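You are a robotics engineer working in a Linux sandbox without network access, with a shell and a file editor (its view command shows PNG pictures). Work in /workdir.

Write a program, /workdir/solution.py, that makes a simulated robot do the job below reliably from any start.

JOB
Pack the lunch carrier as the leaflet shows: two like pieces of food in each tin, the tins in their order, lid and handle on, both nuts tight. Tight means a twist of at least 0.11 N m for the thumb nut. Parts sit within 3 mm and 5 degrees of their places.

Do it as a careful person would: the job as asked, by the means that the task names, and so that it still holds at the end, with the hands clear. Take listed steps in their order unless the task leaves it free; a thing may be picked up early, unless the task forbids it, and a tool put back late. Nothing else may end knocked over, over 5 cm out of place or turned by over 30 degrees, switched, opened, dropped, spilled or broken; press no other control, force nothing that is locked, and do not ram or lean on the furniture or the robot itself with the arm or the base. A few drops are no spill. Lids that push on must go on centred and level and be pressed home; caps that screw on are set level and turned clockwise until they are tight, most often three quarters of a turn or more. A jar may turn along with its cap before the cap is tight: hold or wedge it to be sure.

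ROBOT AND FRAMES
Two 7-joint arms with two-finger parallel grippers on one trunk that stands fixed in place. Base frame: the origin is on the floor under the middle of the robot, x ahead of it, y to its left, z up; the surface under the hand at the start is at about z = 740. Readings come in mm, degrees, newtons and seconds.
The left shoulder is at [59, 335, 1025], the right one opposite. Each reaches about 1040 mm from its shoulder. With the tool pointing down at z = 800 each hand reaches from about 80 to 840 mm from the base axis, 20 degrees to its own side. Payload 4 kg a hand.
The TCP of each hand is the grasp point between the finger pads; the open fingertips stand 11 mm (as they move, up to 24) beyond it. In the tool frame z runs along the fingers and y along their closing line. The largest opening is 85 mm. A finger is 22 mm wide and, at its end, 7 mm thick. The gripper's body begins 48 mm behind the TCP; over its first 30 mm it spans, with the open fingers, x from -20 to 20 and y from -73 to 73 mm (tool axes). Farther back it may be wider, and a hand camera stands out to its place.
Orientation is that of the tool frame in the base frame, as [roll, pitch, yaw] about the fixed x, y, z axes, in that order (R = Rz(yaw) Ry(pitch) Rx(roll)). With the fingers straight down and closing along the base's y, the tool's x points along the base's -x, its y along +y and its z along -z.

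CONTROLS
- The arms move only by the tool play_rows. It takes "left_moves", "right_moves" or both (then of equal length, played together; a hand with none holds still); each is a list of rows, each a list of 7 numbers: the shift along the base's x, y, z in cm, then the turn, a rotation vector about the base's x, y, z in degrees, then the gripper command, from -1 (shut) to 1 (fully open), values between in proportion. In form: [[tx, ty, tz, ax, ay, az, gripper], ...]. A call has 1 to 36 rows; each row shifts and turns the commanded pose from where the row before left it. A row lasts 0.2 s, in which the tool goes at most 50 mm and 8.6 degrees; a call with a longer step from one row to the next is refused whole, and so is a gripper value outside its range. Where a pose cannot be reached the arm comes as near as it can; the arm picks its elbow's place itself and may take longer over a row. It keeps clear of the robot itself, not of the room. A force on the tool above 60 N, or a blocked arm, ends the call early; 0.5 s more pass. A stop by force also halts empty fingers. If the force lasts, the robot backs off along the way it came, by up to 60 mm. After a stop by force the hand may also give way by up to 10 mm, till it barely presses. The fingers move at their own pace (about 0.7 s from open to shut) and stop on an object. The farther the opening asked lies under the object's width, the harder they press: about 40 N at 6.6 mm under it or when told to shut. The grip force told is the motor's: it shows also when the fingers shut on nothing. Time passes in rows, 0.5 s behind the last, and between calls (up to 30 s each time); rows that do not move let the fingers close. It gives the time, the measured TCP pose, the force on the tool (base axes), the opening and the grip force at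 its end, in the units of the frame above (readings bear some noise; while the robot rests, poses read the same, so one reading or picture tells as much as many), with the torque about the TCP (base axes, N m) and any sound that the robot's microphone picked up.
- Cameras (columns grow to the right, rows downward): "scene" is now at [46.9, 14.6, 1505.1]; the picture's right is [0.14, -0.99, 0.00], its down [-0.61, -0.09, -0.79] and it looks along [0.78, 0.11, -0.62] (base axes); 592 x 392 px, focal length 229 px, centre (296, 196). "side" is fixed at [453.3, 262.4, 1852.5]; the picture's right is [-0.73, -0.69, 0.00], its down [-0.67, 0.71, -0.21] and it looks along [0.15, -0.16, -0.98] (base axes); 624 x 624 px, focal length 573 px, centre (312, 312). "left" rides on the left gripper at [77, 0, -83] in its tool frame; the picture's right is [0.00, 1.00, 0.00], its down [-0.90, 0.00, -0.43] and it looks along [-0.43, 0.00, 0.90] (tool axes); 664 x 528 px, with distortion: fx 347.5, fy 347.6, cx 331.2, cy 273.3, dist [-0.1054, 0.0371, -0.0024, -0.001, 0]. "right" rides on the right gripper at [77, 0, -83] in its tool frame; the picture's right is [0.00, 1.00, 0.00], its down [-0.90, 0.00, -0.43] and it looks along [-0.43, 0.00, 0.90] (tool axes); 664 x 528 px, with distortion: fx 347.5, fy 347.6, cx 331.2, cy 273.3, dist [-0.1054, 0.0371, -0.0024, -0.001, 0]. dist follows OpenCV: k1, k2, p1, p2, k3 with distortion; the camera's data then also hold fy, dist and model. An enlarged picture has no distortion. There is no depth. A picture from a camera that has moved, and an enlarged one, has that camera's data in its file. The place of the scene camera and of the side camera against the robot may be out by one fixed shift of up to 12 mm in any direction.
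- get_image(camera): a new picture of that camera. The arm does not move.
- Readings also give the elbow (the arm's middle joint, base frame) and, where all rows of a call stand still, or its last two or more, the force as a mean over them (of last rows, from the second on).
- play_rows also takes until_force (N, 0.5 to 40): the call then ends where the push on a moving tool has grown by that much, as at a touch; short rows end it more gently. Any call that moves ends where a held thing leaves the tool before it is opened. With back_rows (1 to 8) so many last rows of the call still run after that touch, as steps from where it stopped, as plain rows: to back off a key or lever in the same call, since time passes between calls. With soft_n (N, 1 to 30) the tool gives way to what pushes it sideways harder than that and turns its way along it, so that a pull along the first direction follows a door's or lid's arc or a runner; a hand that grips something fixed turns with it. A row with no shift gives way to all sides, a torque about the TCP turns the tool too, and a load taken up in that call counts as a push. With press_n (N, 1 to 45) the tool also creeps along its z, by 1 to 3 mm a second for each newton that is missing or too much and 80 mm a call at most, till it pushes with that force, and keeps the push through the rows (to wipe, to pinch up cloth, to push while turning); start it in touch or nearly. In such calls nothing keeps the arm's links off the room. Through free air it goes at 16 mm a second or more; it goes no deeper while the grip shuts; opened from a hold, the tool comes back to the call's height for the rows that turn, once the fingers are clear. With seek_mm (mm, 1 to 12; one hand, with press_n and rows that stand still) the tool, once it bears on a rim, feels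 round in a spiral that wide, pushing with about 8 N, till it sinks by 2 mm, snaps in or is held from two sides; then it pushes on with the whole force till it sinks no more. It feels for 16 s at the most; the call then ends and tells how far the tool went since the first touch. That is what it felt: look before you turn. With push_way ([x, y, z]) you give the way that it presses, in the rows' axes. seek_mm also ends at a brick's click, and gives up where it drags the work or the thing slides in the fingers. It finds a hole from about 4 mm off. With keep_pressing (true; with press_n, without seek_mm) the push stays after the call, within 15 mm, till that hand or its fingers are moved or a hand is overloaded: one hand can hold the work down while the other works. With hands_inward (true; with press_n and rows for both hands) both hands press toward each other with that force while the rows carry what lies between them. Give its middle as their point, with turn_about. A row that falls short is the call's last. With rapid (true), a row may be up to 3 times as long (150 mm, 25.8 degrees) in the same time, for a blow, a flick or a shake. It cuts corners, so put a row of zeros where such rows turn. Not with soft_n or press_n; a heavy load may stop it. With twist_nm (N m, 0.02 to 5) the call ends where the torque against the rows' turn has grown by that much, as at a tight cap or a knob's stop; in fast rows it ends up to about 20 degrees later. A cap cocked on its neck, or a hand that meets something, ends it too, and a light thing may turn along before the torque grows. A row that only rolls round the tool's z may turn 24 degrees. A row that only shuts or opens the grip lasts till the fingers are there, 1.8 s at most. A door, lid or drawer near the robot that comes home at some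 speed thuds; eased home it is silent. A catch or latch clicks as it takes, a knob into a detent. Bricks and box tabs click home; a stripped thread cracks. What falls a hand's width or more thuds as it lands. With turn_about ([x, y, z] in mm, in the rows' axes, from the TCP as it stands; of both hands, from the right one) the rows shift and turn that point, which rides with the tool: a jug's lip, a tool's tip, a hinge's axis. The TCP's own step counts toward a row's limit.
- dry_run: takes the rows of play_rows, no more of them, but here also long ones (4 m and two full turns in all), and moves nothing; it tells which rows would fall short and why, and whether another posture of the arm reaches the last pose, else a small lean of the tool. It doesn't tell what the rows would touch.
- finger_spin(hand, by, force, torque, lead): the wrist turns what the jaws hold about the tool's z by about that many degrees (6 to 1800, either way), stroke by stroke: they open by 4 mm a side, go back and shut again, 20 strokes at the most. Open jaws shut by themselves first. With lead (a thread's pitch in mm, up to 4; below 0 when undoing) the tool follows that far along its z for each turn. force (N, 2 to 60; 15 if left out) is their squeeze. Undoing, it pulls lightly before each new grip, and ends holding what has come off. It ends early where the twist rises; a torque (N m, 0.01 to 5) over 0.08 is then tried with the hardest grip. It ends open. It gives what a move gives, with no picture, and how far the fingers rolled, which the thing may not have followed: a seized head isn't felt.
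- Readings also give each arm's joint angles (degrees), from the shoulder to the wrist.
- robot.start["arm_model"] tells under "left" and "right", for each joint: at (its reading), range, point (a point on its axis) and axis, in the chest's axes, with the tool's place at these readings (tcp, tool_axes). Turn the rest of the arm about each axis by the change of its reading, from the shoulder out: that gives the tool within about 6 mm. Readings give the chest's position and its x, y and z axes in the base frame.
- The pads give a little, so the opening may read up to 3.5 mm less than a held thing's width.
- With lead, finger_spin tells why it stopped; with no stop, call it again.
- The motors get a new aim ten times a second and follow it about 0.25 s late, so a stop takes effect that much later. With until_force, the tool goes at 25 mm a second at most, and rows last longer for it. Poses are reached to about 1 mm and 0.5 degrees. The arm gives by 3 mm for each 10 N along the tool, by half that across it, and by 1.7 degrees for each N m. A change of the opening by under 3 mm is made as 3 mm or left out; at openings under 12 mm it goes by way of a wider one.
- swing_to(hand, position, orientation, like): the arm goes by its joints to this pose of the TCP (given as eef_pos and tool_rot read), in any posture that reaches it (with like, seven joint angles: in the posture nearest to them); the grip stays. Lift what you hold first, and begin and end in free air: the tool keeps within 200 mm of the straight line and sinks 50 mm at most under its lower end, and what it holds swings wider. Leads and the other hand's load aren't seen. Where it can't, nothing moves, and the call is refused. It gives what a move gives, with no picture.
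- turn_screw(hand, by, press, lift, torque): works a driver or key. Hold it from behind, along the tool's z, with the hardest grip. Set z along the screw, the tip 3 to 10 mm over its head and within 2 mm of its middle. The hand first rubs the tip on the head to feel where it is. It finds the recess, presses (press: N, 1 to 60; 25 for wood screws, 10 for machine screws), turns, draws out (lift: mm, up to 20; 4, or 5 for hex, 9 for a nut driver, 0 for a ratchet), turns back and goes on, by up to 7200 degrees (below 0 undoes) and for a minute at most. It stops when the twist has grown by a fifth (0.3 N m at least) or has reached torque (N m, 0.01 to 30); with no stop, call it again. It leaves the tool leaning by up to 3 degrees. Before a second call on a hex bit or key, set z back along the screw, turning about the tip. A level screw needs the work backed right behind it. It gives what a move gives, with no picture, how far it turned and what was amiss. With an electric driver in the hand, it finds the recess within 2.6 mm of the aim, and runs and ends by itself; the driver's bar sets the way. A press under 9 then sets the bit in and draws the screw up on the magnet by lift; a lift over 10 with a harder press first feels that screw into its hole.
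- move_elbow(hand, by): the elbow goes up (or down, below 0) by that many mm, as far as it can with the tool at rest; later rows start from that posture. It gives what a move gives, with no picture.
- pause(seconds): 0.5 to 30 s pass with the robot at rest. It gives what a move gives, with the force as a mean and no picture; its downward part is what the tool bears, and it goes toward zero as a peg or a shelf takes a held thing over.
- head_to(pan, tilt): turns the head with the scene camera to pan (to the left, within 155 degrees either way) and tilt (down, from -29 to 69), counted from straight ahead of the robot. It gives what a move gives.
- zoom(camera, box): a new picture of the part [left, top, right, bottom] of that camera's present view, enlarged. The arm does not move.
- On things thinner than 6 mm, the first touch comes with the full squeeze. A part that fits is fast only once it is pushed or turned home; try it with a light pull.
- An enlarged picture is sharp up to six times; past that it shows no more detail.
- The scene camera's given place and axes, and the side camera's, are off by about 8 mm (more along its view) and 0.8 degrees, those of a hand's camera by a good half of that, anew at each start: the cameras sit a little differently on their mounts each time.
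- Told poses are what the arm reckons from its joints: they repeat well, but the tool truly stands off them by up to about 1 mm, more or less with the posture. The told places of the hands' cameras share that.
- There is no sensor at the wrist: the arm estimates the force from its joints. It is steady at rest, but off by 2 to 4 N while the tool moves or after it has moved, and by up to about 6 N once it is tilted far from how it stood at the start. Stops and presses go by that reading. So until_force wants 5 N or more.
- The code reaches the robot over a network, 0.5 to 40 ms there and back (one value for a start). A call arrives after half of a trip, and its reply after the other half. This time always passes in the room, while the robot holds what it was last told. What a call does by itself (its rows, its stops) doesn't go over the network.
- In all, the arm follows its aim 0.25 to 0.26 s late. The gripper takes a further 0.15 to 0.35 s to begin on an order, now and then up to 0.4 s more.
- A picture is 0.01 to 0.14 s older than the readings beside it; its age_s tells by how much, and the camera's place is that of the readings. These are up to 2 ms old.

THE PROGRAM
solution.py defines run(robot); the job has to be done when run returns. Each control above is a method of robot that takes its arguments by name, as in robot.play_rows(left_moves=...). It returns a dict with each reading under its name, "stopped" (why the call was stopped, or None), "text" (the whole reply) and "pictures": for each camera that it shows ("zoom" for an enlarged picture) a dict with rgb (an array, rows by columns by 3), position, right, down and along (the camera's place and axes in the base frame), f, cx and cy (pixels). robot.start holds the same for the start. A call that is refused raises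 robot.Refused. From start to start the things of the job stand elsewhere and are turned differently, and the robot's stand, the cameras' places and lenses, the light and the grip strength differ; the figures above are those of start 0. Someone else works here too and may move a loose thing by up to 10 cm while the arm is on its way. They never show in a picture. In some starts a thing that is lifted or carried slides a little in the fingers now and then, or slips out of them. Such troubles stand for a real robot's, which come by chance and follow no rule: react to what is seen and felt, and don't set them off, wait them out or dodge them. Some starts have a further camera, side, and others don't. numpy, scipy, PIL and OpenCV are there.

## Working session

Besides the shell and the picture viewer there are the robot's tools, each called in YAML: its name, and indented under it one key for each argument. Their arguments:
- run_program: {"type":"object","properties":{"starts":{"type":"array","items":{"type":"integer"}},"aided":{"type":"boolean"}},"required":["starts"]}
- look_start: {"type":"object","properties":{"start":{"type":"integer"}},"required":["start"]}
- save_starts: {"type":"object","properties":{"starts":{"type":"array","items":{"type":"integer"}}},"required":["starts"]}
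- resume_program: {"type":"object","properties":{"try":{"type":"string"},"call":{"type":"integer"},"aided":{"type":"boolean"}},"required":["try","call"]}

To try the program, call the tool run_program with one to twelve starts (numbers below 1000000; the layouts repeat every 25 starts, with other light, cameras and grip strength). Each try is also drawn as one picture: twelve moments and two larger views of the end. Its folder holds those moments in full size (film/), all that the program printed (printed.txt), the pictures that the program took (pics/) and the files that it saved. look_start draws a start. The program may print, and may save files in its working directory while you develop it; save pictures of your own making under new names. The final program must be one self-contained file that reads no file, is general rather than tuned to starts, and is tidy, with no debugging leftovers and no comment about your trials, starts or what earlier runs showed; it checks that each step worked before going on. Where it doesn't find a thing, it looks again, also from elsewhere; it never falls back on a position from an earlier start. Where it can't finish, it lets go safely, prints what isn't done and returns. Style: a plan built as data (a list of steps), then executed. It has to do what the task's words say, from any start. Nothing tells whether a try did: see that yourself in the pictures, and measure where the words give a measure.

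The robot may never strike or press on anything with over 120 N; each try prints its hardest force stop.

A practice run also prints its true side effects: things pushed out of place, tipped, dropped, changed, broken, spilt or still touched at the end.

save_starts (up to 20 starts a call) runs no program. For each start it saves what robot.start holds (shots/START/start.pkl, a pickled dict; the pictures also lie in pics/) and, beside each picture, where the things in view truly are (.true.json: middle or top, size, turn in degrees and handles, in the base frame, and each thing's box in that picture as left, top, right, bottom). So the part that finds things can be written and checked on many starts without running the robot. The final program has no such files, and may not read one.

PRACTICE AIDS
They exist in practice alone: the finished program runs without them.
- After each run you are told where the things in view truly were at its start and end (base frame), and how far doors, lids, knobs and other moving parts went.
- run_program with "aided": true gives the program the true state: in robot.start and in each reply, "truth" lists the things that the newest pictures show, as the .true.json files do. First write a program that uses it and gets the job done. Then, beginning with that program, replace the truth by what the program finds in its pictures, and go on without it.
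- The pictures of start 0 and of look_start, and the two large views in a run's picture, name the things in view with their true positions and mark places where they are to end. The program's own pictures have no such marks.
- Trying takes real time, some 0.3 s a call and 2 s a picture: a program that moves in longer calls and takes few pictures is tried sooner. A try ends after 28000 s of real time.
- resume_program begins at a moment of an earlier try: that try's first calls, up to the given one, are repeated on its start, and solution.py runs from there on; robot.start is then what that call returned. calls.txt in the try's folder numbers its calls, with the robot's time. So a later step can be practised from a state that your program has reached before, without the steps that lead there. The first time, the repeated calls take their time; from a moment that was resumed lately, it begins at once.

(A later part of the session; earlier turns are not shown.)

```bash
cd /workdir; cat src/p5* src/p6*
```

```text
# ---------------------------------------------------------------------------------- parts

FIXED = 1e-3
SURE = 0.55
WORKSPACE = (400, 1000, -470, 800)


@dataclass(frozen=True, eq=False)
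class Kind:
    """How a sort of part looks and how it is taken."""
    name: str
    shape: Callable
    solids: list                  # upright cylinders: x, y, radius, bottom, top
    ring: tuple                   # a circle to find it by: radius, height, distance from the middle
    probe: np.ndarray = None      # points whose colour tells it from other things
    looks_right: Callable = None  # of that colour's red, green and blue
    is_round: bool = False
    grips: np.ndarray = None      # tool poses in the part's frame
    play: tuple = None            # how far it may lie off that grip, along and about its axes
    opening: float = 0            # of the jaws on the way in
    squeeze: float = 0            # the opening asked for to hold it
    width: float = 0              # the opening that is read when it is held
    release: float = 0            # the opening that lets it go

    @property
    def symmetries(self):
        return spin(np.arange(0, 360, 15 if self.is_round else 180))

    @property
    def height(self):
        return max(top for *_, top in self.solids)

    @property
    def radius(self):
        return max(np.hypot(x, y) + radius for x, y, radius, *_ in self.solids)

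    @property
    def standing(self):
        """How far a pose of it on a floor may be out; a small thing does not show its height."""
        return 5, 5, 1 if self.height > 28 else FIXED, FIXED, FIXED, FIXED if self.is_round else 5

    def slips(self, tool, grip):
        """The poses in which it may lie if it has slid or swung between the pads."""
        x, _, z, _, pitch, _ = self.play
        along = np.arange(-4, 5) * x
        swings = grid(z=np.arange(-4, 8) * z, pitch=np.arange(-6, 7) * pitch)
        swings = (pose((0, 0, 12)) @ swings @ pose((0, 0, -12)))[:, None]
        if self is TIN:  # sliding along its round wall turns it
            return (tool @ swings @ inv(grip) @ spin(along)).reshape(-1, 4, 4)
        return (tool @ grid(along) @ swings @ inv(grip)).reshape(-1, 4, 4)


def grips_at(point, depth, tilts, yaws=(0,), rolls=(0,), rise=0):
    """Tool poses with this point `depth` beyond the TCP; `rise` is mm for each degree of tilt."""
    return np.array([raised(pointing(point, yaw, tilt), rise * abs(tilt))
                     @ pose(turn=(roll, 0, 0)) @ pose((0, 0, -depth))
                     for yaw, tilt, roll in product(yaws, tilts, rolls)])


def spot(height, radius):
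    return arc((0, 0, height), radius, 16)[:, :3]


def food(name, profile, squeeze, looks_right):
    return Kind(name, food_shape(profile), [(0, 0, 21.5, 0, 16), (0, 0, 14, 0, profile[-1][1])],
                (21, 9, 0), spot(16, 10), looks_right, is_round=True,
                grips=grips_at((0, 0, 3), 22, (0, 6, 12), rise=0.12),
                play=(FIXED, FIXED, 1, FIXED, FIXED, FIXED),
                opening=56, squeeze=squeeze, width=41.5, release=50)


def is_leaf_green(red, green, blue):
    return green > 0.98 * red and red < 190 and blue < 0.9 * green


TIN_EARS = [(x * side, 0, 10, EAR_UNDERSIDE, 32) for x in (65, 75) for side in SIDES]
HANDLE_FEET = [(x * side, 0, 15, 0, HANDLE_FOOT) for x in (45, 60, 73) for side in SIDES]
FRAME_RODS = [(ROD_X * side, 0, *size) for side in SIDES
              for size in ((14, 0, FRAME_TOP), (3, 0, ROD_TOP))]

FRAME = Kind("frame", frame_shape, [(0, 0, 63, 0, FRAME_TOP), *FRAME_RODS], (62.5, 6, 0),
             spot(FRAME_TOP, 40), lambda red, green, blue: blue > 0.55 * red)
TIN = Kind("tin", tin_shape, [(0, 0, TIN_RADIUS, 0, TIN_HEIGHT), *TIN_EARS], (57.1, 39, 0),
           grips=np.vstack([grips_at((0, 58.6 * side, 26), 10, (0, 8, 16, 24, -8, -16), (0, 180))
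                            for side in SIDES]),
           play=(2, 1, 2, 2, 3, 2), opening=30, squeeze=0, width=4, release=20)
LID = Kind("lid", lid_shape, [(0, 0, 60, 0, LID_FACE), (0, 0, 11.2, LID_FACE, 29)],
           (60, LID_FACE, 0), spot(29, 5), lambda red, green, blue: red < 150, is_round=True,
           grips=grips_at((0, 0, 21), 17, (0, 10, 20, 28, 35), rise=0.06),
           play=(2, 0.4, 2, 0.5, 3, FIXED), opening=50, squeeze=0, width=22.3, release=45)
HANDLE = Kind("handle", handle_shape, HANDLE_GRIP + HANDLE_FEET, (12.55, HANDLE_FOOT, ROD_X),
              grips=grips_at((0, 0, BAR_HEIGHT), 8, (0, 8, 16, 24, -8, -16), (0,),
                             (0, 8, 16, 24, -8, -16, -24)),
              play=(3, 1, 2, 2, 3, 1.5), opening=50, squeeze=0, width=18.7, release=45)
NUT = Kind("nut", nut_shape, [(0, 0, 12.5, 0, NUT_HEIGHT)], (NUT_RADIUS, NUT_HEIGHT, 0),
           spot(NUT_HEIGHT, 8), lambda red, green, blue: red > 90 and blue < 0.93 * green,
           is_round=True, grips=grips_at((0, 0, 10), 16.5, (22, 28, 35), rise=0.12),
           play=(1.5, 0.4, 1, FIXED, 1, FIXED), opening=42, squeeze=20, width=24, release=33)
VINE_LEAF = food("vine leaf", [(19, 2), (21.1, 8), (21.1, 13), (19.8, 16.5), (12, 21)], 38.3,
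                 is_leaf_green)
KIBBEH = food("kibbeh", [(19, 1), (21.1, 6), (20.6, 12), (17, 19.5), (7, 26)], 41,
              lambda red, green, blue: green < 0.66 * red)
BISCUIT = food("biscuit", [(19, 1), (20.9, 4.5), (20.2, 11), (16, 18), (6, 22)], 40.7,
               lambda red, green, blue: green > 0.78 * red and not is_leaf_green(red, green, blue))
FOODS = (VINE_LEAF, KIBBEH, BISCUIT)
TIN_COLOURS = ("red", "yellow", "green")  # by the share of green in their enamel


def looks_like(kind, views, frame):
    return kind.probe is None or kind.looks_right(*colour_at(views, frame, kind.probe))


def locate(kind, views, region, height, count):
    """The agreement and pose of each thing of this kind that stands at this height."""
    radius, level, offset = kind.ring
    sightings = []
    for middle in find_rings(views, region, height + level, radius, count):
        near = [view for view in views
                if view.shows(view.project(middle + spot(0, radius))).mean() > 0.3]
        if not near or any(apart(pose(middle), other) < offset + 5 for _, other in sightings):
            continue
        guess = pose(middle - (0, 0, level))
        if not kind.is_round:
            turns = guess @ spin(np.arange(0, 360 if offset else 180, 2)) @ pose((-offset, 0, 0))
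            merits = [agreement(kind.shape, near, some, 1.5)
                      for some in np.split(turns, len(turns) // 15)]
            guess = turns[np.argmax(np.concatenate(merits))]
        frame, quality = fit(kind.shape, near, guess, kind.standing)
        if quality > SURE and looks_like(kind, near, frame):
            sightings.append((quality, frame))
    return sightings


def enamel_green(views, frame):
    """The share of green against red in a tin's outer wall."""
    colours = []
    for view in views:
        eye, wall = view.eye(frame), arc((0, 0, 22), 60, 60)
        sight = (eye - wall[:, :3]) / norm(eye - wall[:, :3], axis=1, keepdims=True)
        facing = np.sum(sight * wall[:, 6:9], axis=1) > 0.25
        if facing.any():
            colours += list(view.colours(carried(frame, wall[facing, :3])))
    red, green, _ = np.median(colours, axis=0) + 1 if colours else (np.nan,) * 3
    return green / red


def platter_outline(views):
    """Points round the rim of the largest blue thing on the table, or None."""
    points = ground_plan(WORKSPACE, TABLE + PLATTER_RIM - 2, 3)
    votes = 0
    for view in views:
        pixels = view.project(points)
        red, _, blue = np.moveaxis(sample(view.rgb, pixels).astype(int), -1, 0)
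        votes = votes + view.shows(pixels) * np.where(blue > 1.1 * red + 5, 1, -1)
    count, labels, sizes, _ = cv2.connectedComponentsWithStats(np.uint8(votes > 0))
    if count < 2:
        return None
    blue = points[labels == 1 + np.argmax(sizes[1:, cv2.CC_STAT_AREA])]
    corners = cv2.boxPoints(cv2.minAreaRect(np.float32(blue[:, :2])))
    rim = np.vstack([np.linspace(a, b, 30) for a, b in zip(corners, np.roll(corners, 1, 0))])
    return np.c_[rim, np.full(len(rim), TABLE + PLATTER_RIM)]


def is_within(outline, points):
    """Whether the points lie inside the outline's convex hull in the ground plan."""
    return Delaunay(outline[:, :2]).find_simplex(points[..., :2]) >= 0


@dataclass(eq=False)
class Thing:
    name: str
    kind: Kind
    frame: np.ndarray = None
    is_lost: bool = False

    def balls(self):
        """Its upper outlines and thin rods as balls (x, y, z, radius)."""
        balls = []
        for x, y, radius, bottom, top in self.kind.solids:
            if radius < 4:
                balls += [(x, y, z, radius) for z in np.arange(top - 2, bottom, -7)]
            else:
                outline = arc((x, y, top), radius, int(0.6 * radius) + 4)
                balls += [(*point, 0) for point in outline[:, :3]]
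        balls = np.array(balls)
        return np.c_[carried(self.frame, balls[:, :3]), balls[:, 3]]

    def hulls(self):
        return [carried(self.frame, np.vstack([spot(z, radius * 1.03) + (x, y, 0) for z in levels]))
                for x, y, radius, *levels in self.kind.solids]

    def covers(self, frame):
        """Whether it stands where this pose is."""
        x, y, z = place_of(inv(self.frame) @ frame)
        return -30 < z < 3 and any(np.hypot(x - cx, y - cy) < radius
                                   for cx, cy, radius, *_ in self.kind.solids)


class Bench:
    """What is known of the things on the table and of what is packed."""

    def __init__(self):
        self.carrier = Thing("frame", FRAME)
        self.parts = [*[Thing(f"{colour} tin", TIN) for colour in TIN_COLOURS],
                      *[Thing(kind.name, kind) for kind in (LID, HANDLE, NUT, NUT, *FOODS, *FOODS)]]
        self.seats = {}  # for each packed part, its pose on the carrier
        self.platter = None

    @property
    def loose(self):
        return [thing for thing in self.parts if thing not in self.seats]

    def packed(self, *kinds):
        return [thing for thing in self.seats if thing.kind in kinds]

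    def others(self, but=()):
        return [thing for thing in (self.carrier, *self.parts)
                if thing not in but and thing.frame is not None and not thing.is_lost]

    def obstacles(self, but=()):
        return np.vstack([np.c_[self.platter, np.zeros(len(self.platter))],
                          *[thing.balls() for thing in self.others(but)]])

    def top(self):
        """The height of the carrier with all that is packed."""
        return max(thing.frame[2, 3] + thing.kind.height for thing in (self.carrier, *self.seats))

    def is_on_table(self, points):
        """Whether the points lie among the things, which all stand on the table."""
        return is_within(self.obstacles(), points)

    def floor_under(self, frame):
        """The height at which a loose thing rests here."""
        tins = self.packed(TIN)
        if tins and not self.packed(LID) and apart(frame, tins[-1].frame) < TIN_RADIUS - 15:
            return tins[-1].frame[2, 3] + TIN_FLOOR
        return TABLE + PLATTER_FLOOR * is_within(self.platter, place_of(frame))

    def note(self, thing, frame):
        """Notes where a thing is; the carrier's ends keep their names and its contents follow."""
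        if thing is self.carrier and thing.frame is not None:
            frame = frame @ spin(180 * (abs(wrap(yaw_of(frame) - yaw_of(thing.frame))) > 90))
            for part, seat in self.seats.items():
                part.frame = frame @ seat
        thing.frame, thing.is_lost = frame, False

    def search(self, things, views, region, count):
        """The poses of what looks like these like things and is not known as something else."""
        kind = self.carrier_kind() if things == [self.carrier] else things[0].kind
        known = [thing for thing in self.others(things) if kind.name != "carrier"
                 or thing not in self.seats]
        floors = {TABLE}
        if kind in (NUT, *FOODS):
            floors |= {TABLE + PLATTER_FLOOR, self.floor_under(self.carrier.frame)}
        sightings = [(quality, frame) for floor in floors
                     for quality, frame in locate(kind, views, region, floor, count)
                     if (len(floors) == 1 or self.floor_under(frame) == floor)
                     and not any(thing.covers(frame) for thing in known)]
        return [frame for _, frame in sorted(sightings, key=lambda sighting: -sighting[0])]

    def take_stock(self, views):
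        """Finds all that stands loose in pictures of the whole table; tells what it misses."""
        self.platter = platter_outline(views)
        if self.platter is None:
            return ["platter"]
        missing = []
        standing = self.loose + [self.carrier] * (not self.seats)
        for kind, count in ((FRAME, 5), (TIN, 6), (LID, 6), (HANDLE, 30), (NUT, 14),
                            *[(food, 12) for food in FOODS]):
            things = [thing for thing in standing if thing.kind is kind]
            frames = self.search(things, views, WORKSPACE, count)[:len(things)] if things else []
            if kind is TIN:
                greens = [enamel_green(views, frame) for frame in frames]
                frames = [frames[k] for k in np.argsort(greens) if np.isfinite(greens[k])]
            if len(frames) == len(things):
                for thing, frame in zip(things, frames):
                    self.note(thing, frame)
            elif kind is FRAME:
                return [kind.name]
            else:
                missing.append(kind.name)
        return missing

    def confirm(self, thing, views):
        """Measures a thing where it should be; tells whether it is there."""
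        kind = self.carrier_kind() if thing is self.carrier else thing.kind
        frame, quality = settle(kind.shape, views, thing.frame, kind.standing)
        if quality > SURE and looks_like(kind, views, frame):
            self.note(thing, frame)
            return True
        return False

    def follow(self, thing, views, span=140):
        """Finds a thing where it should be or where it has been moved; tells whether it could."""
        if not thing.is_lost and self.confirm(thing, views):
            return True
        x, y, _ = place_of(thing.frame)
        region = np.clip((x - span, x + span), *WORKSPACE[:2]), np.clip((y - span, y + span), *WORKSPACE[2:])
        frames = self.search([thing], views, np.concatenate(region), 12 + span // 30)
        if frames:
            self.note(thing, frames[0])
        return bool(frames)

    def carrier_kind(self):
        """How the carrier looks from above with what is packed so far."""
        layers = self.packed(TIN, LID)
        if not layers:
            return FRAME
        shown = layers[-1:] + self.packed(HANDLE)
        levels = [self.seats[thing][2, 3] for thing in shown]
        stack = [(0, 0, TIN_RADIUS, 0, levels[0] + shown[0].kind.ring[1])]
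        tall = [(x, y, radius, self.seats[thing][2, 3] + bottom, self.seats[thing][2, 3] + top)
                for thing in self.packed(HANDLE) for x, y, radius, bottom, top in HANDLE_GRIP]
        nuts = [(*self.seats[nut][:2, 3], 12.5, stack[0][4], self.seats[nut][2, 3] + NUT_HEIGHT)
                for nut in self.packed(NUT)]

        def shape(eye):
            top, *handle = (lifted(thing.kind.shape, eye, z) for thing, z in zip(shown, levels))
            rods = unhidden(self.rods_shape(eye), eye, stack)
            return unhidden(np.vstack([unhidden(np.vstack([top, rods]), eye, tall), *handle]),
                            eye, nuts)

        radius, level, _ = shown[0].kind.ring
        return Kind("carrier", shape, FRAME.solids, (radius, levels[0] + level, 0))

    def rods_shape(self, eye, sides=SIDES):
        """The rods above all that is threaded on them."""
        levels = [self.seats[thing][2, 3] + (32 if thing.kind is TIN else HANDLE_FOOT)
                  for thing in self.packed(TIN, HANDLE)]
        return np.vstack([rod_shape(eye, side, max([60, *levels]) + 2) for side in sides])


# ---------------------------------------------------------------------------------- planning

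TIN_LEANS = grid(roll=(0, -5, 5, -10, 10, -14, 14))
FOOD_LEANS = np.array([raised(pose(turn=turn), -0.35 * norm(turn)) for turn in
                       [(0, 0, 0), *spot(0, 5)[::2], *spot(0, 10)]])
CARRIER_PLAN = np.array([(0, 0, 63), (ROD_X, 0, 14), (-ROD_X, 0, 14)])


def leaning(tools, leans, depth):
    """Each tool pose with each lean about the point that lies `depth` beyond its TCP."""
    pivot = pose((0, 0, depth))
    return (tools[:, None] @ pivot @ leans @ inv(pivot)).reshape(-1, 4, 4)


def strain(arm, tools, gap, obstacles, rise):
    """How awkward it is to come down to each tool pose, straight over the last `rise` mm.

    It is infinite where the arm does not reach or the hand would touch something.
    """
    over = arm.overreach(raised(tools, rise))
    twist = np.abs(arm.twist(tools) - 180)
    able = (over < 0) & (twist < TWIST_SPAN)
    room = np.zeros(len(tools))
    if able.any():
        near = obstacles[norm(obstacles[:, :2] - place_of(tools)[:, :2].mean(0), axis=1) < 330]
        near = np.vstack([near, (0, 0, 0, 0)])
        room[able] = np.min([clearance(arm.within_reach(raised(tools[able], height)), gap, near)
                             for height in (0, 60, 120)], axis=0)
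    backward = np.maximum(-tools[:, 2, 0], 0)
    cost = (0.1 * np.maximum(over + 30, 0) + 0.1 * np.maximum(twist - 100, 0) + 0.005 * twist
            + 0.8 * np.maximum(12 - room, 0) + 0.2 * tilt_of(tools) + 20 * backward)
    return np.where(able & (room > 1), cost, np.inf)


def way_in(arm, bench, thing, grip):
    """The cost and tool pose of the best way to take a thing with this grip."""
    kind, but, penalty = thing.kind, [thing], 0
    tools = levelled(thing.frame) @ kind.symmetries @ grip
    if kind is TIN:
        tools = leaning(tools, TIN_LEANS, 10)
        lift = place_of(tools @ inv(grip))[:, 2] - thing.frame[2, 3]
        penalty = np.where(lift > -0.1, 0.8 * lift, np.inf)
    elif kind in FOODS and bench.floor_under(thing.frame) > TABLE + PLATTER_FLOOR:
        along_divider = spin(yaw_of(bench.carrier.frame) + np.array([90, 270]))
        tools, but = pose(place_of(thing.frame)) @ along_divider @ grip, [thing, *bench.seats]
    costs = penalty + strain(arm, tools, kind.opening, bench.obstacles(but), 45)
    return costs.min(), tools[np.argmin(costs)]


def way_down(arm, bench, thing, grip, goal):
    """The cost and tool pose of the best way to set a thing that is held so at its goal."""
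    kind, but, rise = thing.kind, [thing], 40
    if kind in FOODS:
        tools = leaning(goal @ spin([90, 270]) @ grip, FOOD_LEANS, 20)
        but = [thing, *bench.seats]
    else:
        tools = goal @ kind.symmetries @ grip
    if kind is TIN:
        rise = TABLE + ROD_TOP - goal[2, 3]
    costs = strain(arm, tools, kind.release, bench.obstacles(but), rise)
    return costs.min(), tools[np.argmin(costs)]


def choose_grasp(arms, bench, thing, goal):
    """The cost, arm, grip and tool pose that suit both taking the thing and setting it down."""
    options = []
    for arm, grip in product(arms, thing.kind.grips):
        cost, tool = way_in(arm, bench, thing, grip)
        if np.isfinite(cost):
            cost += way_down(arm, bench, thing, grip, goal)[0] + 2 * arm.is_parked
        options.append((cost, arm, grip, tool))
    return min(options, key=lambda option: option[0])


def slide_path(start, end, count):
    """Level poses from one carrier pose to another, or to each of many, the short way round."""
    share = np.linspace(0, 1, count).reshape(-1, *[1] * (end.ndim - 2))
    turn = wrap(yaw_of(end) - yaw_of(start), 180)
    places = place_of(start) + share[..., None] * (place_of(end) - place_of(start)) * (1, 1, 0)
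    return pose(places) @ spin(yaw_of(start) + share * turn)


def carrier_room(frames, points):
    """For each carrier pose, its distance from the nearest of these points in the ground plan."""
    middles = carried(frames, CARRIER_PLAN * (1, 1, 0))[..., :2]
    return np.min(cKDTree(points[:, :2]).query(middles)[0] - CARRIER_PLAN[:, 2], axis=-1)


def is_in_the_way(nuts, start, spots):
    """Whether each nut would be swept by the carrier's slide or crowded by it afterward."""
    path = slide_path(start, spots, 12)
    return np.array([(carrier_room(path, place_of(nut)[None]).min(axis=0) < 32)
                     | (carrier_room(spots, place_of(nut)[None]) < 60) for nut in nuts])


def work_spot(bench, turner, helper):
    """Where the carrier is best packed: both arms reach it, and `turner` can turn both nuts."""
    here = levelled(bench.carrier.frame)
    places = ground_plan((450, 800, -100, 480), here[2, 3], 12).reshape(-1, 3)
    across = bearing(places - turner.shoulder) + 90
    spots = np.vstack([here[None], *[pose(places) @ spin(across + more) for more in (-8, 0, 8)]])
    nuts = [thing for thing in bench.loose if thing.kind is NUT]
    fixed = bench.obstacles(but=[bench.carrier, *bench.seats, *nuts])
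    path = slide_path(here, spots, 12)
    room = carrier_room(path, fixed)
    over = np.max([turner.overreach(pointing(place_of(spots @ pose((ROD_X * side, 0, 215))), 0))
                   for side in SIDES], axis=0)
    skew = np.abs(wrap(yaw_of(spots) - bearing(place_of(spots) - turner.shoulder) - 90, 180))
    stretch = norm((place_of(spots) - helper.shoulder)[:, :2], axis=1)
    on_table = bench.is_on_table(carried(spots, spot(0, 63))).all(axis=1)
    cost = (0.03 * apart(spots, here) + 0.3 * skew + 0.3 * np.maximum(over + 25, 0)
            + 0.25 * np.maximum(stretch - 690, 0) + 0.5 * np.maximum(50 - room[-1], 0)
            + 0.7 * np.maximum(25 - room.min(axis=0), 0) + 5 * (np.arange(len(spots)) > 0)
            + 3 * is_in_the_way([nut.frame for nut in nuts], here, spots).sum(axis=0))
    able = (over < 0) & (skew < 18) & on_table & (room.min(axis=0) >= min(8, room[0, 0] - 1))
    if not able.any():
        raise Trouble("there is no free place for the carrier within reach")
    return spots[np.argmin(np.where(able, cost, np.inf))]


def free_places(bench, thing):
    """The poses at which a thing can stand on the table with room for a hand."""
    places = pose(ground_plan(WORKSPACE, TABLE, 15).reshape(-1, 3))
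    room = cKDTree(bench.obstacles(but=[thing])[:, :2]).query(place_of(places)[:, :2])[0]
    places = places[(room > max(65, thing.kind.radius + 15))
                    & bench.is_on_table(carried(places, spot(0, 15))).all(axis=1)
                    & ~is_within(bench.platter, place_of(places))]
    if not len(places):
        raise Trouble(f"there is no free place for the {thing.name}")
    return places


def place_aside(bench, nut, spot_for_carrier, turner):
    """A free place for a nut that is in the carrier's way."""
    places = free_places(bench, nut)
    over = turner.overreach(pointing(place_of(raised(places, 80)), 0))
    cost = (apart(places, nut.frame) + 3 * np.maximum(over + 20, 0)
            + 3 * np.maximum(170 - apart(places, spot_for_carrier), 0)
            + 1000 * is_in_the_way(places, bench.carrier.frame, spot_for_carrier))
    return places[np.argmin(cost)]


def slide_tools(arm, bench, tool, target):
    """The tool poses that draw the carrier toward its target, as far as the arm can go."""
    path = slide_path(bench.carrier.frame, target, 25)
    tools = path @ inv(path[0]) @ tool
    others = bench.obstacles(but=[bench.carrier, *bench.seats])
    able = ((arm.overreach(raised(tools, 45)) < 0) & (np.abs(arm.twist(tools) - 180) < TWIST_SPAN)
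            & (clearance(tools, TIN.release, others) > 5))
    return tools[:np.argmin(np.append(able, False))]


def choose_slide(arms, bench, tin, target):
    """The cost, arm, grip and tool pose for drawing the carrier along by a tin's wall."""
    options = []
    for arm, grip in product(arms, TIN.grips):
        tool = levelled(tin.frame) @ grip
        count = len(slide_tools(arm, bench, tool, target))
        cost = strain(arm, tool[None], TIN.opening, bench.obstacles(but=[tin]), 45)[0]
        cost += 1.6 * (25 - count) + 2 * arm.is_parked
        options.append((cost if count > 1 else np.inf, arm, grip, tool))
    return min(options, key=lambda option: option[0])


def overlook(arm, tool, point, height):
    """The hand turned as `tool`, at this height, with the point well in its camera's view."""
    sight, offset = tool[:3, :3] @ (-0.3, 0, 1), tool[:3, :3] @ place_of(NOMINAL_MOUNT)
    eye = point + sight * (height + offset[2] - point[2]) / sight[2]
    return arm.within_reach(pose(eye - offset - place_of(tool)) @ tool)


def vantage(arm, view, tool, needed, wanted, enough):
    """A pose level with `tool` from which a share of these points shows past what `view` covers."""
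    tools = arm.within_reach(grid(*[np.arange(-135, 136, 15)] * 2) @ tool)
    merit = -0.0012 * apart(tools, tool)
    for points, weight in ((needed, 1), (wanted, 0.5)):
        margins = np.vstack([points + shift for shift in spot(0, 8)[::4]])
        shown = view.shows(view.project(carried(view.tool @ inv(tools), margins)))
        merit += weight * np.minimum(shown.mean(axis=1), enough)
    return tools[np.argmax(merit)]
```

```bash
cd /workdir; cat src/p7*; cat src/dev_rec.py src/dev_trace.py
```

```text
# ---------------------------------------------------------------------------------- the job

PARKING = {"left": pointing((430, 480, 1020), 180), "right": pointing((450, -380, 1020), 180)}
SURVEY_STOPS = {"left": (570, 350, 130), "right": (-290, -60)}
SURVEY_STANCES = ((510, 1060, 35), (590, 1020, 20), (440, 1040, 40))  # x, z and tilt
LOOKOUTS = ((0, 70), (0, -70), (80, 0), (-80, 0))
HOVER = 7
NUDGES = ((0, 0), (0, 0), (1.3, 0), (-1.3, 0), (0, 1.3), (0, -1.3))
NUT_SEAT, NUT_ON_ROD, NUT_GRIP, PITCH = 135, 141, 27.5, 1
HALF_STROKE = 40
TIGHT_TWIST = 0.2  # N m; well over the 0.11 asked for, as the arm's reading is coarse


class Packer:
    """The robot at its bench; its steps can be begun again after any trouble."""

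    def __init__(self, robot):
        link = Link(robot)
        self.arms = self.turner, self.helper = Arm(link, "left"), Arm(link, "right")
        self.bench = Bench()

    # Moving and looking

    def use(self, arm):
        """Sends the other arm out of this one's way."""
        for other in self.arms:
            if other is not arm:
                self.park(other)
        arm.is_parked = False

    def park(self, arm):
        if not arm.is_parked:
            arm.travel(PARKING[arm.side])
            arm.is_parked = True

    def reset(self, arm):
        """Parks an empty hand with its arm in an easy posture."""
        arm.move(*arm.ladder(arm.tool, TRAVEL_HEIGHT + 30))
        arm.swing(PARKING[arm.side])
        arm.is_parked = True

    def scan(self, arm, x, z, tilt):
        """Views of this arm's side of the table; they also calibrate its camera."""
        self.use(arm)
        snapshots = []
        arm.opening = FULL_OPENING
        for y in SURVEY_STOPS[arm.side]:
            arm.move(pointing((x, y, z), 180, tilt))
            snapshots.append(arm.snap())
            arm.set_jaws(FULL_OPENING - arm.opening)
            snapshots.append(arm.snap())
        arm.calibrate(snapshots)
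        return [arm.view(snapshot) for snapshot in snapshots]

    def overview(self, stance):
        for arm in self.arms:
            self.reset(arm)
        return [view for arm in self.arms[::-1] for view in self.scan(arm, *stance)]

    def survey(self):
        """Finds everything on the table, from other stances if the first does not do."""
        for stance in SURVEY_STANCES:
            missing = self.bench.take_stock(self.overview(stance))
            if not missing:
                return
        raise Trouble(f"not seen: {', '.join(missing)}")

    def look(self, arm):
        """A view past the fingers and their load, which also tells how the load lies in them."""
        view, thing = arm.view(), arm.load
        if thing is None:
            return view
        kind = thing.kind
        frame, quality = fit(kind.shape, [view], view.tool @ inv(arm.anchor), kind.play)
        slipped = best_of(kind.shape, [view], kind.slips(view.tool, arm.anchor), 0.7)
        slipped, merit = fit(kind.shape, [view], slipped, kind.play, FINE)
        if merit > quality + 0.03:
            frame, quality, arm.anchor = slipped, merit, inv(slipped) @ view.tool
        if quality < 0.42:
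            thing.frame, thing.is_lost, arm.load = levelled(frame, TABLE), True, None
            raise Trouble(f"the {thing.name} is not in the hand")
        thing.frame, arm.grip = frame, inv(frame) @ view.tool
        return view.cover(thing.hulls())

    def seek(self, arm, thing):
        """Looks for a thing round about its last place, and then over the whole table."""
        self.use(arm)
        views = []
        for x, y in LOOKOUTS:
            point = place_of(thing.frame) + (x, y, 0)
            tool = pointing(point, bearing(point - arm.shoulder) + 180, 15)
            arm.travel(overlook(arm, arm.tool if arm.load else tool, point, TRAVEL_HEIGHT + 20))
            views.append(self.look(arm))
            if len(views) > 1 and self.bench.follow(thing, views, 220):
                return
        if arm.load or not self.bench.follow(thing, self.overview(SURVEY_STANCES[0]), 1000):
            raise Trouble(f"the {thing.name} is not to be seen")

    def find(self, arm, thing, view):
        """Measures a thing and its neighbours; tells whether it was where it was expected."""
        bench, expected = self.bench, thing.frame
        if not bench.follow(thing, [view]):
            self.seek(arm, thing)
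            return False
        for other in bench.loose:
            rim = carried(other.frame, spot(other.kind.ring[1], other.kind.radius + 5))
            if (other not in (thing, arm.load) and apart(other.frame, thing.frame) < 260
                    and view.shows(view.project(rim)).all()):
                bench.follow(other, [view])
        turn = 0 if thing.kind.is_round else wrap(yaw_of(thing.frame) - yaw_of(expected))
        return apart(thing.frame, expected) < 10 and abs(turn) < 8

    # Taking

    def approach(self, thing, choose):
        """Brings a hand just over a thing; `choose` gives the cost, arm, grip and tool pose.

        Returns the arm and the tool pose in which it is to shut.
        """
        bench = self.bench
        body = bench.carrier if thing in bench.seats else thing
        for _ in range(4):
            cost, arm, grip, tool = choose()
            if not np.isfinite(cost):
                raise Trouble(f"no hand can take the {thing.name}")
            self.use(arm)
            arm.rise()
            arm.opening = thing.kind.opening
            arm.travel(overlook(arm, tool, place_of(thing.frame), TRAVEL_HEIGHT))
            planned, far = levelled(thing.frame), arm.view()
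            if not self.find(arm, body, far):
                continue
            if thing.kind.is_round:
                planned = pose(place_of(planned)) @ spin(yaw_of(tool @ inv(grip)))
                thing.frame = pose(place_of(thing.frame)) @ spin(yaw_of(planned))
            hold = inv(planned) @ tool
            arm.travel(raised(thing.frame @ hold, 45))
            near = arm.view()
            if bench.confirm(body, [near]) and bench.confirm(body, [far, near]):
                return arm, thing.frame @ hold
        raise Trouble(f"the {thing.name} does not stay in one place")

    def grasp(self, arm, thing, tool):
        """Goes down to the tool pose, shuts the fingers and checks what lies between them."""
        kind = thing.kind
        if kind in FOODS:
            if not arm.feel(raised(tool, 4), raised(tool, -14), force=5, step=2.5):
                raise Trouble(f"there is no floor under the {thing.name}")
            lift = arm.tool[2, 3] + 2.7 - tool[2, 3]
            if lift > 4:
                raise Trouble(f"the fingers met something by the {thing.name}")
            arm.move(raised(tool, lift))
            thing.frame = raised(thing.frame, lift)
        elif arm.feel(tool, force=7):
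            raise Trouble(f"the fingers met something by the {thing.name}")
        for tighter in (0, 0.3, 0.6):
            is_shut = arm.set_jaws(max(kind.squeeze - tighter, 0))
            if is_shut and arm.reading("finger_force") > 0.6 and abs(arm.gap - kind.width) < 3.5:
                return
            arm.set_jaws(kind.opening)
        raise Trouble(f"the fingers did not close on the {thing.name}")

    def take(self, thing, goal):
        """Picks a thing up in a way that suits its goal, and returns the arm."""
        if thing.is_lost:
            self.seek(min(self.arms, key=lambda arm: apart(pose(arm.shoulder), thing.frame)), thing)
        arm, tool = self.approach(thing, lambda: choose_grasp(self.arms, self.bench, thing, goal))
        self.grasp(arm, thing, tool)
        grip = inv(thing.frame) @ arm.tool
        if thing.kind.is_round:
            grip = pose((0, -grip[1, 3], 0)) @ grip
        arm.load, arm.grip, arm.anchor = thing, grip, grip
        arm.move(raised(arm.tool, 25), step=9)
        return arm

    # Putting

    def let_go(self, arm):
        thing = arm.load
        thing.frame, arm.load = arm.tool @ inv(arm.grip), None
        arm.set_jaws(thing.kind.release)

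    def carrying_height(self, arm):
        """The tool's height at which its load passes over everything."""
        return self.bench.top() + 18 + arm.grip[2, 3]

    def set_down(self, arm, goal):
        """Stands the load at a free place."""
        thing = arm.load
        self.look(arm)
        cost, tool = way_down(arm, self.bench, thing, arm.grip, goal)
        if not np.isfinite(cost):
            raise Trouble(f"the {thing.name} cannot be set down")
        rest = tool @ inv(arm.grip)
        arm.travel(raised(tool, 20), self.carrying_height(arm))
        self.look(arm)
        arm.feel(raised(rest @ arm.grip, 0.5 if thing.kind in FOODS else -2), force=6, step=3)
        self.let_go(arm)
        thing.frame = levelled(thing.frame, goal[2, 3])

    def guide(self, kind, seat):
        """The edges of the carrier that a part of this kind has to be fitted to."""
        if kind is NUT:
            return lambda eye: self.bench.rods_shape(eye, [np.sign(seat[0, 3])])
        return self.bench.rods_shape if kind in (TIN, HANDLE) else self.bench.carrier_kind().shape

    def bring(self, arm, seat):
        """Carries the load to the carrier; returns its seated pose on that and a view of it."""
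        bench, thing, carrier = self.bench, arm.load, self.bench.carrier
        view = self.look(arm)
        for _ in range(3):
            goal = carrier.frame @ seat
            cost, tool = way_down(arm, bench, thing, arm.grip, goal)
            if not np.isfinite(cost):
                raise Trouble(f"the {thing.name} cannot be brought to its place")
            rest = inv(carrier.frame) @ tool @ inv(arm.grip)
            above = raised(tool, self.carrying_height(arm) - tool[2, 3])
            eye = place_of(inv(carrier.frame) @ above @ arm.mount)
            edges = [carried(carrier.frame, shape(eye)[:, :3])
                     for shape in (self.guide(thing.kind, seat), bench.carrier_kind().shape)]
            enough = 0.5 if thing.kind in FOODS else 1
            arm.travel(vantage(arm, view, above, *edges, enough), above[2, 3])
            view = self.look(arm)
            if self.find(arm, carrier, view):
                return rest, view
        raise Trouble("the carrier does not stay in one place")

    def aim(self, arm, rest, entry, far):
        """Holds the load just over where it enters and measures it against the carrier."""
        bench, kind, carrier = self.bench, arm.load.kind, self.bench.carrier
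        hover = raised(carrier.frame @ rest @ arm.grip, entry + HOVER)
        arm.travel(hover, max(arm.tool[2, 3], hover[2, 3]))
        views = [far, self.look(arm)]
        if not bench.confirm(carrier, views):
            raise Trouble("the carrier has been moved")
        spread = (1, 1, FIXED, FIXED, FIXED, FIXED if kind is NUT else 1)
        bench.note(carrier, fit(self.guide(kind, rest), views, carrier.frame, spread, FINE)[0])

    def lower(self, arm, goal, entry):
        """Feels the load down from over its entry; tells whether it has reached its goal."""
        thing, tool = arm.load, goal @ arm.grip
        if thing.kind in FOODS:
            arm.feel(raised(tool, entry), raised(tool, 1), force=6)
            return arm.tool[2, 3] < tool[2, 3] + 4
        force = 6 if thing.kind is TIN else 9
        arm.feel(raised(tool, entry + 3), raised(tool, max(entry - 10, -2)), force=force, step=2)
        self.look(arm)
        height = thing.frame[2, 3] - goal[2, 3]
        if height < entry - 3 and tilt_of(thing.frame) < 3 and entry > 10:
            arm.feel(raised(arm.tool, -height - 2), force=force + 2, step=5)
            self.look(arm)
            height = thing.frame[2, 3] - goal[2, 3]
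        return height < 3 and tilt_of(thing.frame) < 4

    def inspect(self, arm, thing, seat):
        """Looks whether a part that has been let go sits at its seat, and notes it as packed."""
        bench, kind = self.bench, thing.kind
        arm.move(raised(arm.tool, 45))
        views, height = [arm.view()], bench.top() + 75
        arm.travel(overlook(arm, arm.tool, place_of(thing.frame), height), height)
        views.append(arm.view())
        guess = levelled(thing.frame, (bench.carrier.frame @ seat)[2, 3])
        frame, quality = settle(kind.shape, views, guess, kind.standing)
        if kind not in FOODS:
            frame, quality = fit(kind.shape, views, frame, (2, 2, 2, 2, 2, kind.standing[5]))
        bench.seats[thing] = seat
        is_seen = bench.confirm(bench.carrier, views) and quality > 0.45
        error = inv(thing.frame) @ frame
        if not (is_seen and norm(place_of(error)) < 2.5 and tilt_of(error) < 2.5):
            del bench.seats[thing]
            thing.frame, thing.is_lost = frame, not is_seen
            raise Trouble(f"the {thing.name} does not sit right")

    # Steps

    def pack(self, name, seat):
        """Brings a loose part of this name to its seat on the carrier."""
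        bench = self.bench
        arm = next((arm for arm in self.arms if arm.load), None)
        if arm is None:
            goal = bench.carrier.frame @ seat
            thing = min((thing for thing in bench.loose if thing.name == name),
                        key=lambda thing: (not thing.is_lost, apart(thing.frame, goal)))
            arm = self.take(thing, goal)
        thing = arm.load
        entry = {TIN: ROD_TOP - EAR_UNDERSIDE - seat[2, 3], HANDLE: ROD_TOP - seat[2, 3],
                 NUT: ROD_TOP - seat[2, 3], LID: LID_SPIGOT}.get(thing.kind, TIN_HEIGHT - TIN_FLOOR)
        rest, far = self.bring(arm, seat)
        for x, y in NUDGES:
            self.aim(arm, rest, entry, far)
            nudge = pose(arm.tool[:3, :3] @ (x, y, 0) * (1, 1, 0))
            if self.lower(arm, nudge @ bench.carrier.frame @ rest, entry):
                self.let_go(arm)
                self.inspect(arm, thing, seat)
                return
        raise Trouble(f"the {thing.name} does not go in")

    def draw_near(self):
        """Slides the carrier by its tin to where both hands can work on it."""
        bench, carrier = self.bench, self.bench.carrier
        target = work_spot(bench, self.turner, self.helper)
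        for nut in [thing for thing in bench.loose if thing.kind is NUT]:
            holder = next((arm for arm in self.arms if arm.load is nut), None)
            if holder or nut.is_lost or is_in_the_way([nut.frame], carrier.frame, target)[0]:
                goal = place_aside(bench, nut, target, self.turner)
                self.set_down(holder or self.take(nut, goal), goal)
        for _ in range(3):
            skew = wrap(yaw_of(target) - yaw_of(carrier.frame), 180)
            if apart(carrier.frame, target) < 12 and abs(skew) < 8:
                return
            self.slide(target)
        raise Trouble("the carrier does not come along")

    def slide(self, target):
        bench, carrier, tin = self.bench, self.bench.carrier, self.bench.packed(TIN)[-1]
        arm, tool = self.approach(tin, lambda: choose_slide(self.arms, bench, tin, target))
        self.grasp(arm, tin, tool)
        arm.feel(tool, *slide_tools(arm, bench, tool, target), force=15, step=8)
        bench.note(carrier, levelled(arm.tool @ inv(tool) @ carrier.frame, carrier.frame[2, 3]))
        arm.set_jaws(TIN.release)
        arm.travel(overlook(arm, arm.tool, place_of(carrier.frame), TRAVEL_HEIGHT))
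        self.find(arm, carrier, arm.view())

    # Nuts

    def stroke(self, nut):
        """The first and last tool pose of a clockwise stroke that keeps clear of the handle."""
        arm = self.turner
        outward = bearing(place_of(nut.frame) - place_of(self.bench.carrier.frame))
        angles = outward + np.arange(HALF_STROKE, -HALF_STROKE - 1, -2)
        tools = pointing(place_of(nut.frame) + (0, 0, NUT_GRIP), angles)
        able = (np.abs(arm.twist(tools) - 180) < TWIST_SPAN + 8) & (arm.overreach(tools) < 0)
        if able.sum() < 15:
            raise Trouble("the nut is out of reach")
        return tools[able][[0, -1]]

    def gauge(self, nut, height=0):
        """Looks from both ends of the stroke; returns how far the nut stands over its seat."""
        arm, bench, carrier = self.turner, self.bench, self.bench.carrier
        shape, views = bench.carrier_kind().shape, []
        for end in (1, 0):
            tool = raised(self.stroke(nut)[end], height)
            if not arm.is_at(tool):
                arm.move(tool, turn=20)
            views.append(arm.view())
            top, quality = fit(nut_shape, views, nut.frame, (2, 2, 1, FIXED, FIXED, FIXED))
            guess = pose((place_of(top) - place_of(nut.frame)) * (1, 1, 0)) @ carrier.frame
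            turns = turned(guess, np.outer(np.arange(-30, 5), (0, 0, 1)), place_of(top))
            frame, merit = fit(shape, views, best_of(shape, views, turns, 0.8),
                               (1, 1, 1, FIXED, FIXED, 2))
            if min(quality, merit) < 0.4:
                raise Trouble("the nut is not where it was")
            bench.seats[nut] = inv(frame) @ top
            bench.note(carrier, frame)
        return nut.frame[2, 3] - TABLE - NUT_SEAT

    def reach_for(self, nut):
        """Puts the open fingers round a nut; returns how far that stands over its seat."""
        arm, carrier = self.turner, self.bench.carrier
        self.use(arm)
        arm.rise()
        arm.opening = NUT.release
        middle = place_of(raised(carrier.frame, NUT_SEAT))
        arm.travel(overlook(arm, self.stroke(nut)[1], middle, TRAVEL_HEIGHT + 20))
        self.find(arm, carrier, arm.view())
        arm.travel(raised(self.stroke(nut)[1], 30))
        gap = self.gauge(nut, 30)
        if arm.feel(self.stroke(nut)[0], force=7):
            raise Trouble("the fingers met something by the nut")
        return gap

    def turn(self, nut, is_near, balks):
        """One stroke. `balks` counts how often in a row the twist has ended the turning."""
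        arm, (first, last) = self.turner, self.stroke(nut)
        if norm(place_of(first) - place_of(arm.tool)) > 0.8:
            arm.move(first)
        arm.set_jaws(NUT.squeeze)
        if abs(arm.gap - NUT.width) > 2.5:
            raise Trouble("the fingers did not close on the nut")
        while balks < 3 and (left := wrap(yaw_of(arm.tool) - yaw_of(last))) > 8:
            yaw = yaw_of(arm.tool)
            rows = arm.rows([raised(last, -PITCH * left / 360)], 1, 5 if is_near else 14)
            has_balked = arm.play(rows, twist_nm=TIGHT_TWIST * (1 if is_near else 2))
            balks = (balks if wrap(yaw - yaw_of(arm.tool)) < 25 else 0) + bool(has_balked)
            if not has_balked:
                break
        arm.set_jaws(NUT.release)
        return balks

    def screw(self, side, until_gap=-np.inf):
        """Turns a nut down to this gap, or else until it is tight."""
        bench = self.bench
        nut = next(nut for nut in bench.packed(NUT) if bench.seats[nut][0, 3] * side > 0)
        gap, balks, travel = self.reach_for(nut), 0, 0
        for _ in range(45):
            if gap < until_gap:
                return
            yaw = yaw_of(bench.carrier.frame)
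            balks = self.turn(nut, gap < 1.8 or balks > 0, balks)
            gap = self.gauge(nut)
            travel += gap < 0.8
            if balks >= 3 or wrap(yaw - yaw_of(bench.carrier.frame)) > 5 or travel > 9:
                if gap > 2:
                    raise Trouble("the nut is stuck above its seat")
                return
        raise Trouble("the nut does not come tight")

    # Clearing up

    def finish(self):
        for arm in self.arms:
            self.park(arm)

    def recover(self):
        """Brings the hands up and finds out what they still hold."""
        for arm in self.arms:
            if arm.load:
                arm.move(*arm.ladder(arm.tool, self.carrying_height(arm)))
                with suppress(Trouble):
                    self.look(arm)
            if not (arm.load or arm.is_parked):
                if arm.reading("finger_force") > 1:
                    arm.set_jaws(arm.gap + 10)
                self.reset(arm)

    def retire(self):
        """Puts down what is held and takes the hands away."""
        self.recover()
        for arm in self.arms:
            if arm.load:
                places = free_places(self.bench, arm.load)
                self.set_down(arm, places[np.argmin(apart(places, pose(arm.shoulder)))])
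        self.finish()


@dataclass(frozen=True)
class Step:
    title: str
    action: Callable
    arguments: tuple = ()


def packing(name, x=0, y=0, z=0):
    return Step(f"pack the {name}", Packer.pack, (name, pose((x, y, z))))


def filling(food, tier):
    height = FRAME_TOP + TIN_HEIGHT * tier + TIN_FLOOR
    return [packing(food, y=29 * side, z=height) for side in SIDES]


PLAN = [
    Step("find the parts", Packer.survey),
    packing("green tin", z=FRAME_TOP),
    Step("draw the carrier near", Packer.draw_near),
    *filling("vine leaf", 0),
    packing("red tin", z=FRAME_TOP + TIN_HEIGHT),
    *filling("kibbeh", 1),
    packing("yellow tin", z=FRAME_TOP + 2 * TIN_HEIGHT),
    *filling("biscuit", 2),
    packing("lid", z=121),
    packing("handle", z=131),
    packing("nut", x=ROD_X, z=NUT_ON_ROD),
    Step("run the first nut down", Packer.screw, (1, 1.2)),
    packing("nut", x=-ROD_X, z=NUT_ON_ROD),
    Step("tighten the second nut", Packer.screw, (-1,)),
    Step("tighten the first nut", Packer.screw, (1,)),
    Step("try the second nut again", Packer.screw, (-1,)),
    Step("take the hands away", Packer.finish),
]
ATTEMPTS = 5


def run(robot):
    packer = Packer(robot)
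    for number, step in enumerate(PLAN):
        for attempt in range(ATTEMPTS):
            try:
                if attempt:
                    packer.recover()
                step.action(packer, *step.arguments)
                break
            except Trouble as trouble:
                print(f"{step.title}: {trouble}")
        else:
            with suppress(Trouble):
                packer.retire()
            print("Not done: " + "; ".join(step.title for step in PLAN[number:]))
            return
    print("The lunch carrier is packed.")


# ---- development harness
import pickle as _pickle, builtins as _b, time as _time, traceback as _tb
np.set_printoptions(precision=1, suppress=True, linewidth=220)
_LOG = open('log.txt', 'w')
def _log(*a): _b.print(*a, file=_LOG, flush=True)
class _Rec:
    def __init__(s, robot):
        s.r = robot; s.start = robot.start; s.Refused = robot.Refused; s.n = 0; s.f = open('replies.pkl', 'wb'); s.truth = {}; s.t = 0; s.keep('start', {}, robot.start)
    def keep(s, name, k, o):
        d = dict(o); d['pictures'] = {c: {a: b for a, b in p.items() if a != 'rgb'} for c, p in (o.get('pictures') or {}).items()}
        _pickle.dump((s.n, name, k, d), s.f); s.f.flush(); s.t = o.get('time_s', s.t)
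        new = {}
        for t in o.get('truth') or []: new.setdefault(t['name'], []).append(t)
        s.truth = new if o.get('pictures') else s.truth
    def __getattr__(s, name):
        def f(**k):
            s.n += 1
            try: o = getattr(s.r, name)(**k)
            except s.Refused as e: _log(f'  #{s.n} {name} REFUSED {e}'); raise
            s.keep(name, k, o)
            if name != 'get_image' and 'left_eef_pos' in o:
                h = k.get('hand') or ('left' if 'left_moves' in k else 'right')
                extra = [l for l in o['text'].split('\n') if not l.startswith(('left', 'right', 'time_s', 'chest', 'head'))]
                opt = {a: b for a, b in k.items() if not a.endswith('moves') and name == 'play_rows'}
                _log(f"  #{s.n} {h[0]} {o['time_s']} n{len(k.get(h + '_moves', []))}", *[np.array(o[h + '_' + a]) for a in ('eef_pos', 'tool_rot', 'force')], 'Tz', o[h + '_torque'][2], 'g', o[h + '_finger_gap'], o[h + '_finger_force'], 'j7', o[h + '_joint angles'][6], opt or '', extra or '')
            return o
        return f
_fit=fit; _run=run; _R=[None]; _P=[None]
_NAMES={'tin_shape':' tin','frame_shape':'frame','lid_shape':'lid','handle_shape':'handle','nut_shape':'nut','shape':'frame','rods_shape':'frame'}
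import sys as _sys
def _s(T): return f'{np.round(place_of(T),1)} y{yaw_of(T):.1f} t{tilt_of(T):.1f}'
def fit(shape,views,guess,spread,*a):
    f,q=_fit(shape,views,guess,spread,*a); who=_sys._getframe(1).f_code.co_name
    k=1
    while who in('confirm','settle'): k+=1; who=_sys._getframe(k).f_code.co_name
    if who not in('locate','calibrate'):
        nm=_NAMES.get(shape.__name__); d=inv(guess)@f
        ts=[t for n,l in _R[0].truth.items() for t in l if (nm in n if nm else any(w in n for w in('vine','kibbeh','biscuit')))]
        tr=''
        if ts:
            h=lambda t:(t['foot_top_z'][1]-t['foot_top_z'][0])/2
            t=min(ts,key=lambda t:norm(np.array(t['centre'])-carried(f,np.array([[0,0,h(t)]]))[0]))
            e=carried(f,np.array([[0,0,h(t) if t['tilt']<3 else {' tin':20,'handle':31,'lid':14.5,'nut':8}.get(nm,11)]]))[0]-t['centre']
            tr=f"| err {e} yaw {wrap(yaw_of(f)-t['yaw'],180):.1f} ttilt {t['tilt']}"
        _log(f'     {who} {shape.__name__[:6]} v{len(views)} q{q:.2f} {_s(f)} d{place_of(d)}{turn_of(d)}',tr)
    return f,q
def print(*a): _b.print(*a); _log('!!',*a)
def _step(step):
    def act(p,*a):
        _P[0]=p; _log(f'== {step.title} #{_R[0].n} t{_R[0].t} cpu{_time.process_time():.0f}'); return step.action(p,*a)
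    return Step(step.title,act,step.arguments)
PLAN=[_step(s) for s in PLAN][:_LAST]
def run(robot):
    _R[0]=robot if isinstance(robot,_Rec) else _Rec(robot)
    try: _run(_R[0])
    except Exception: _log(_tb.format_exc()); _b.print(_tb.format_exc()[-600:])
    _log(f'== end #{_R[0].n} t{_R[0].t} cpu{_time.process_time():.0f}')
```

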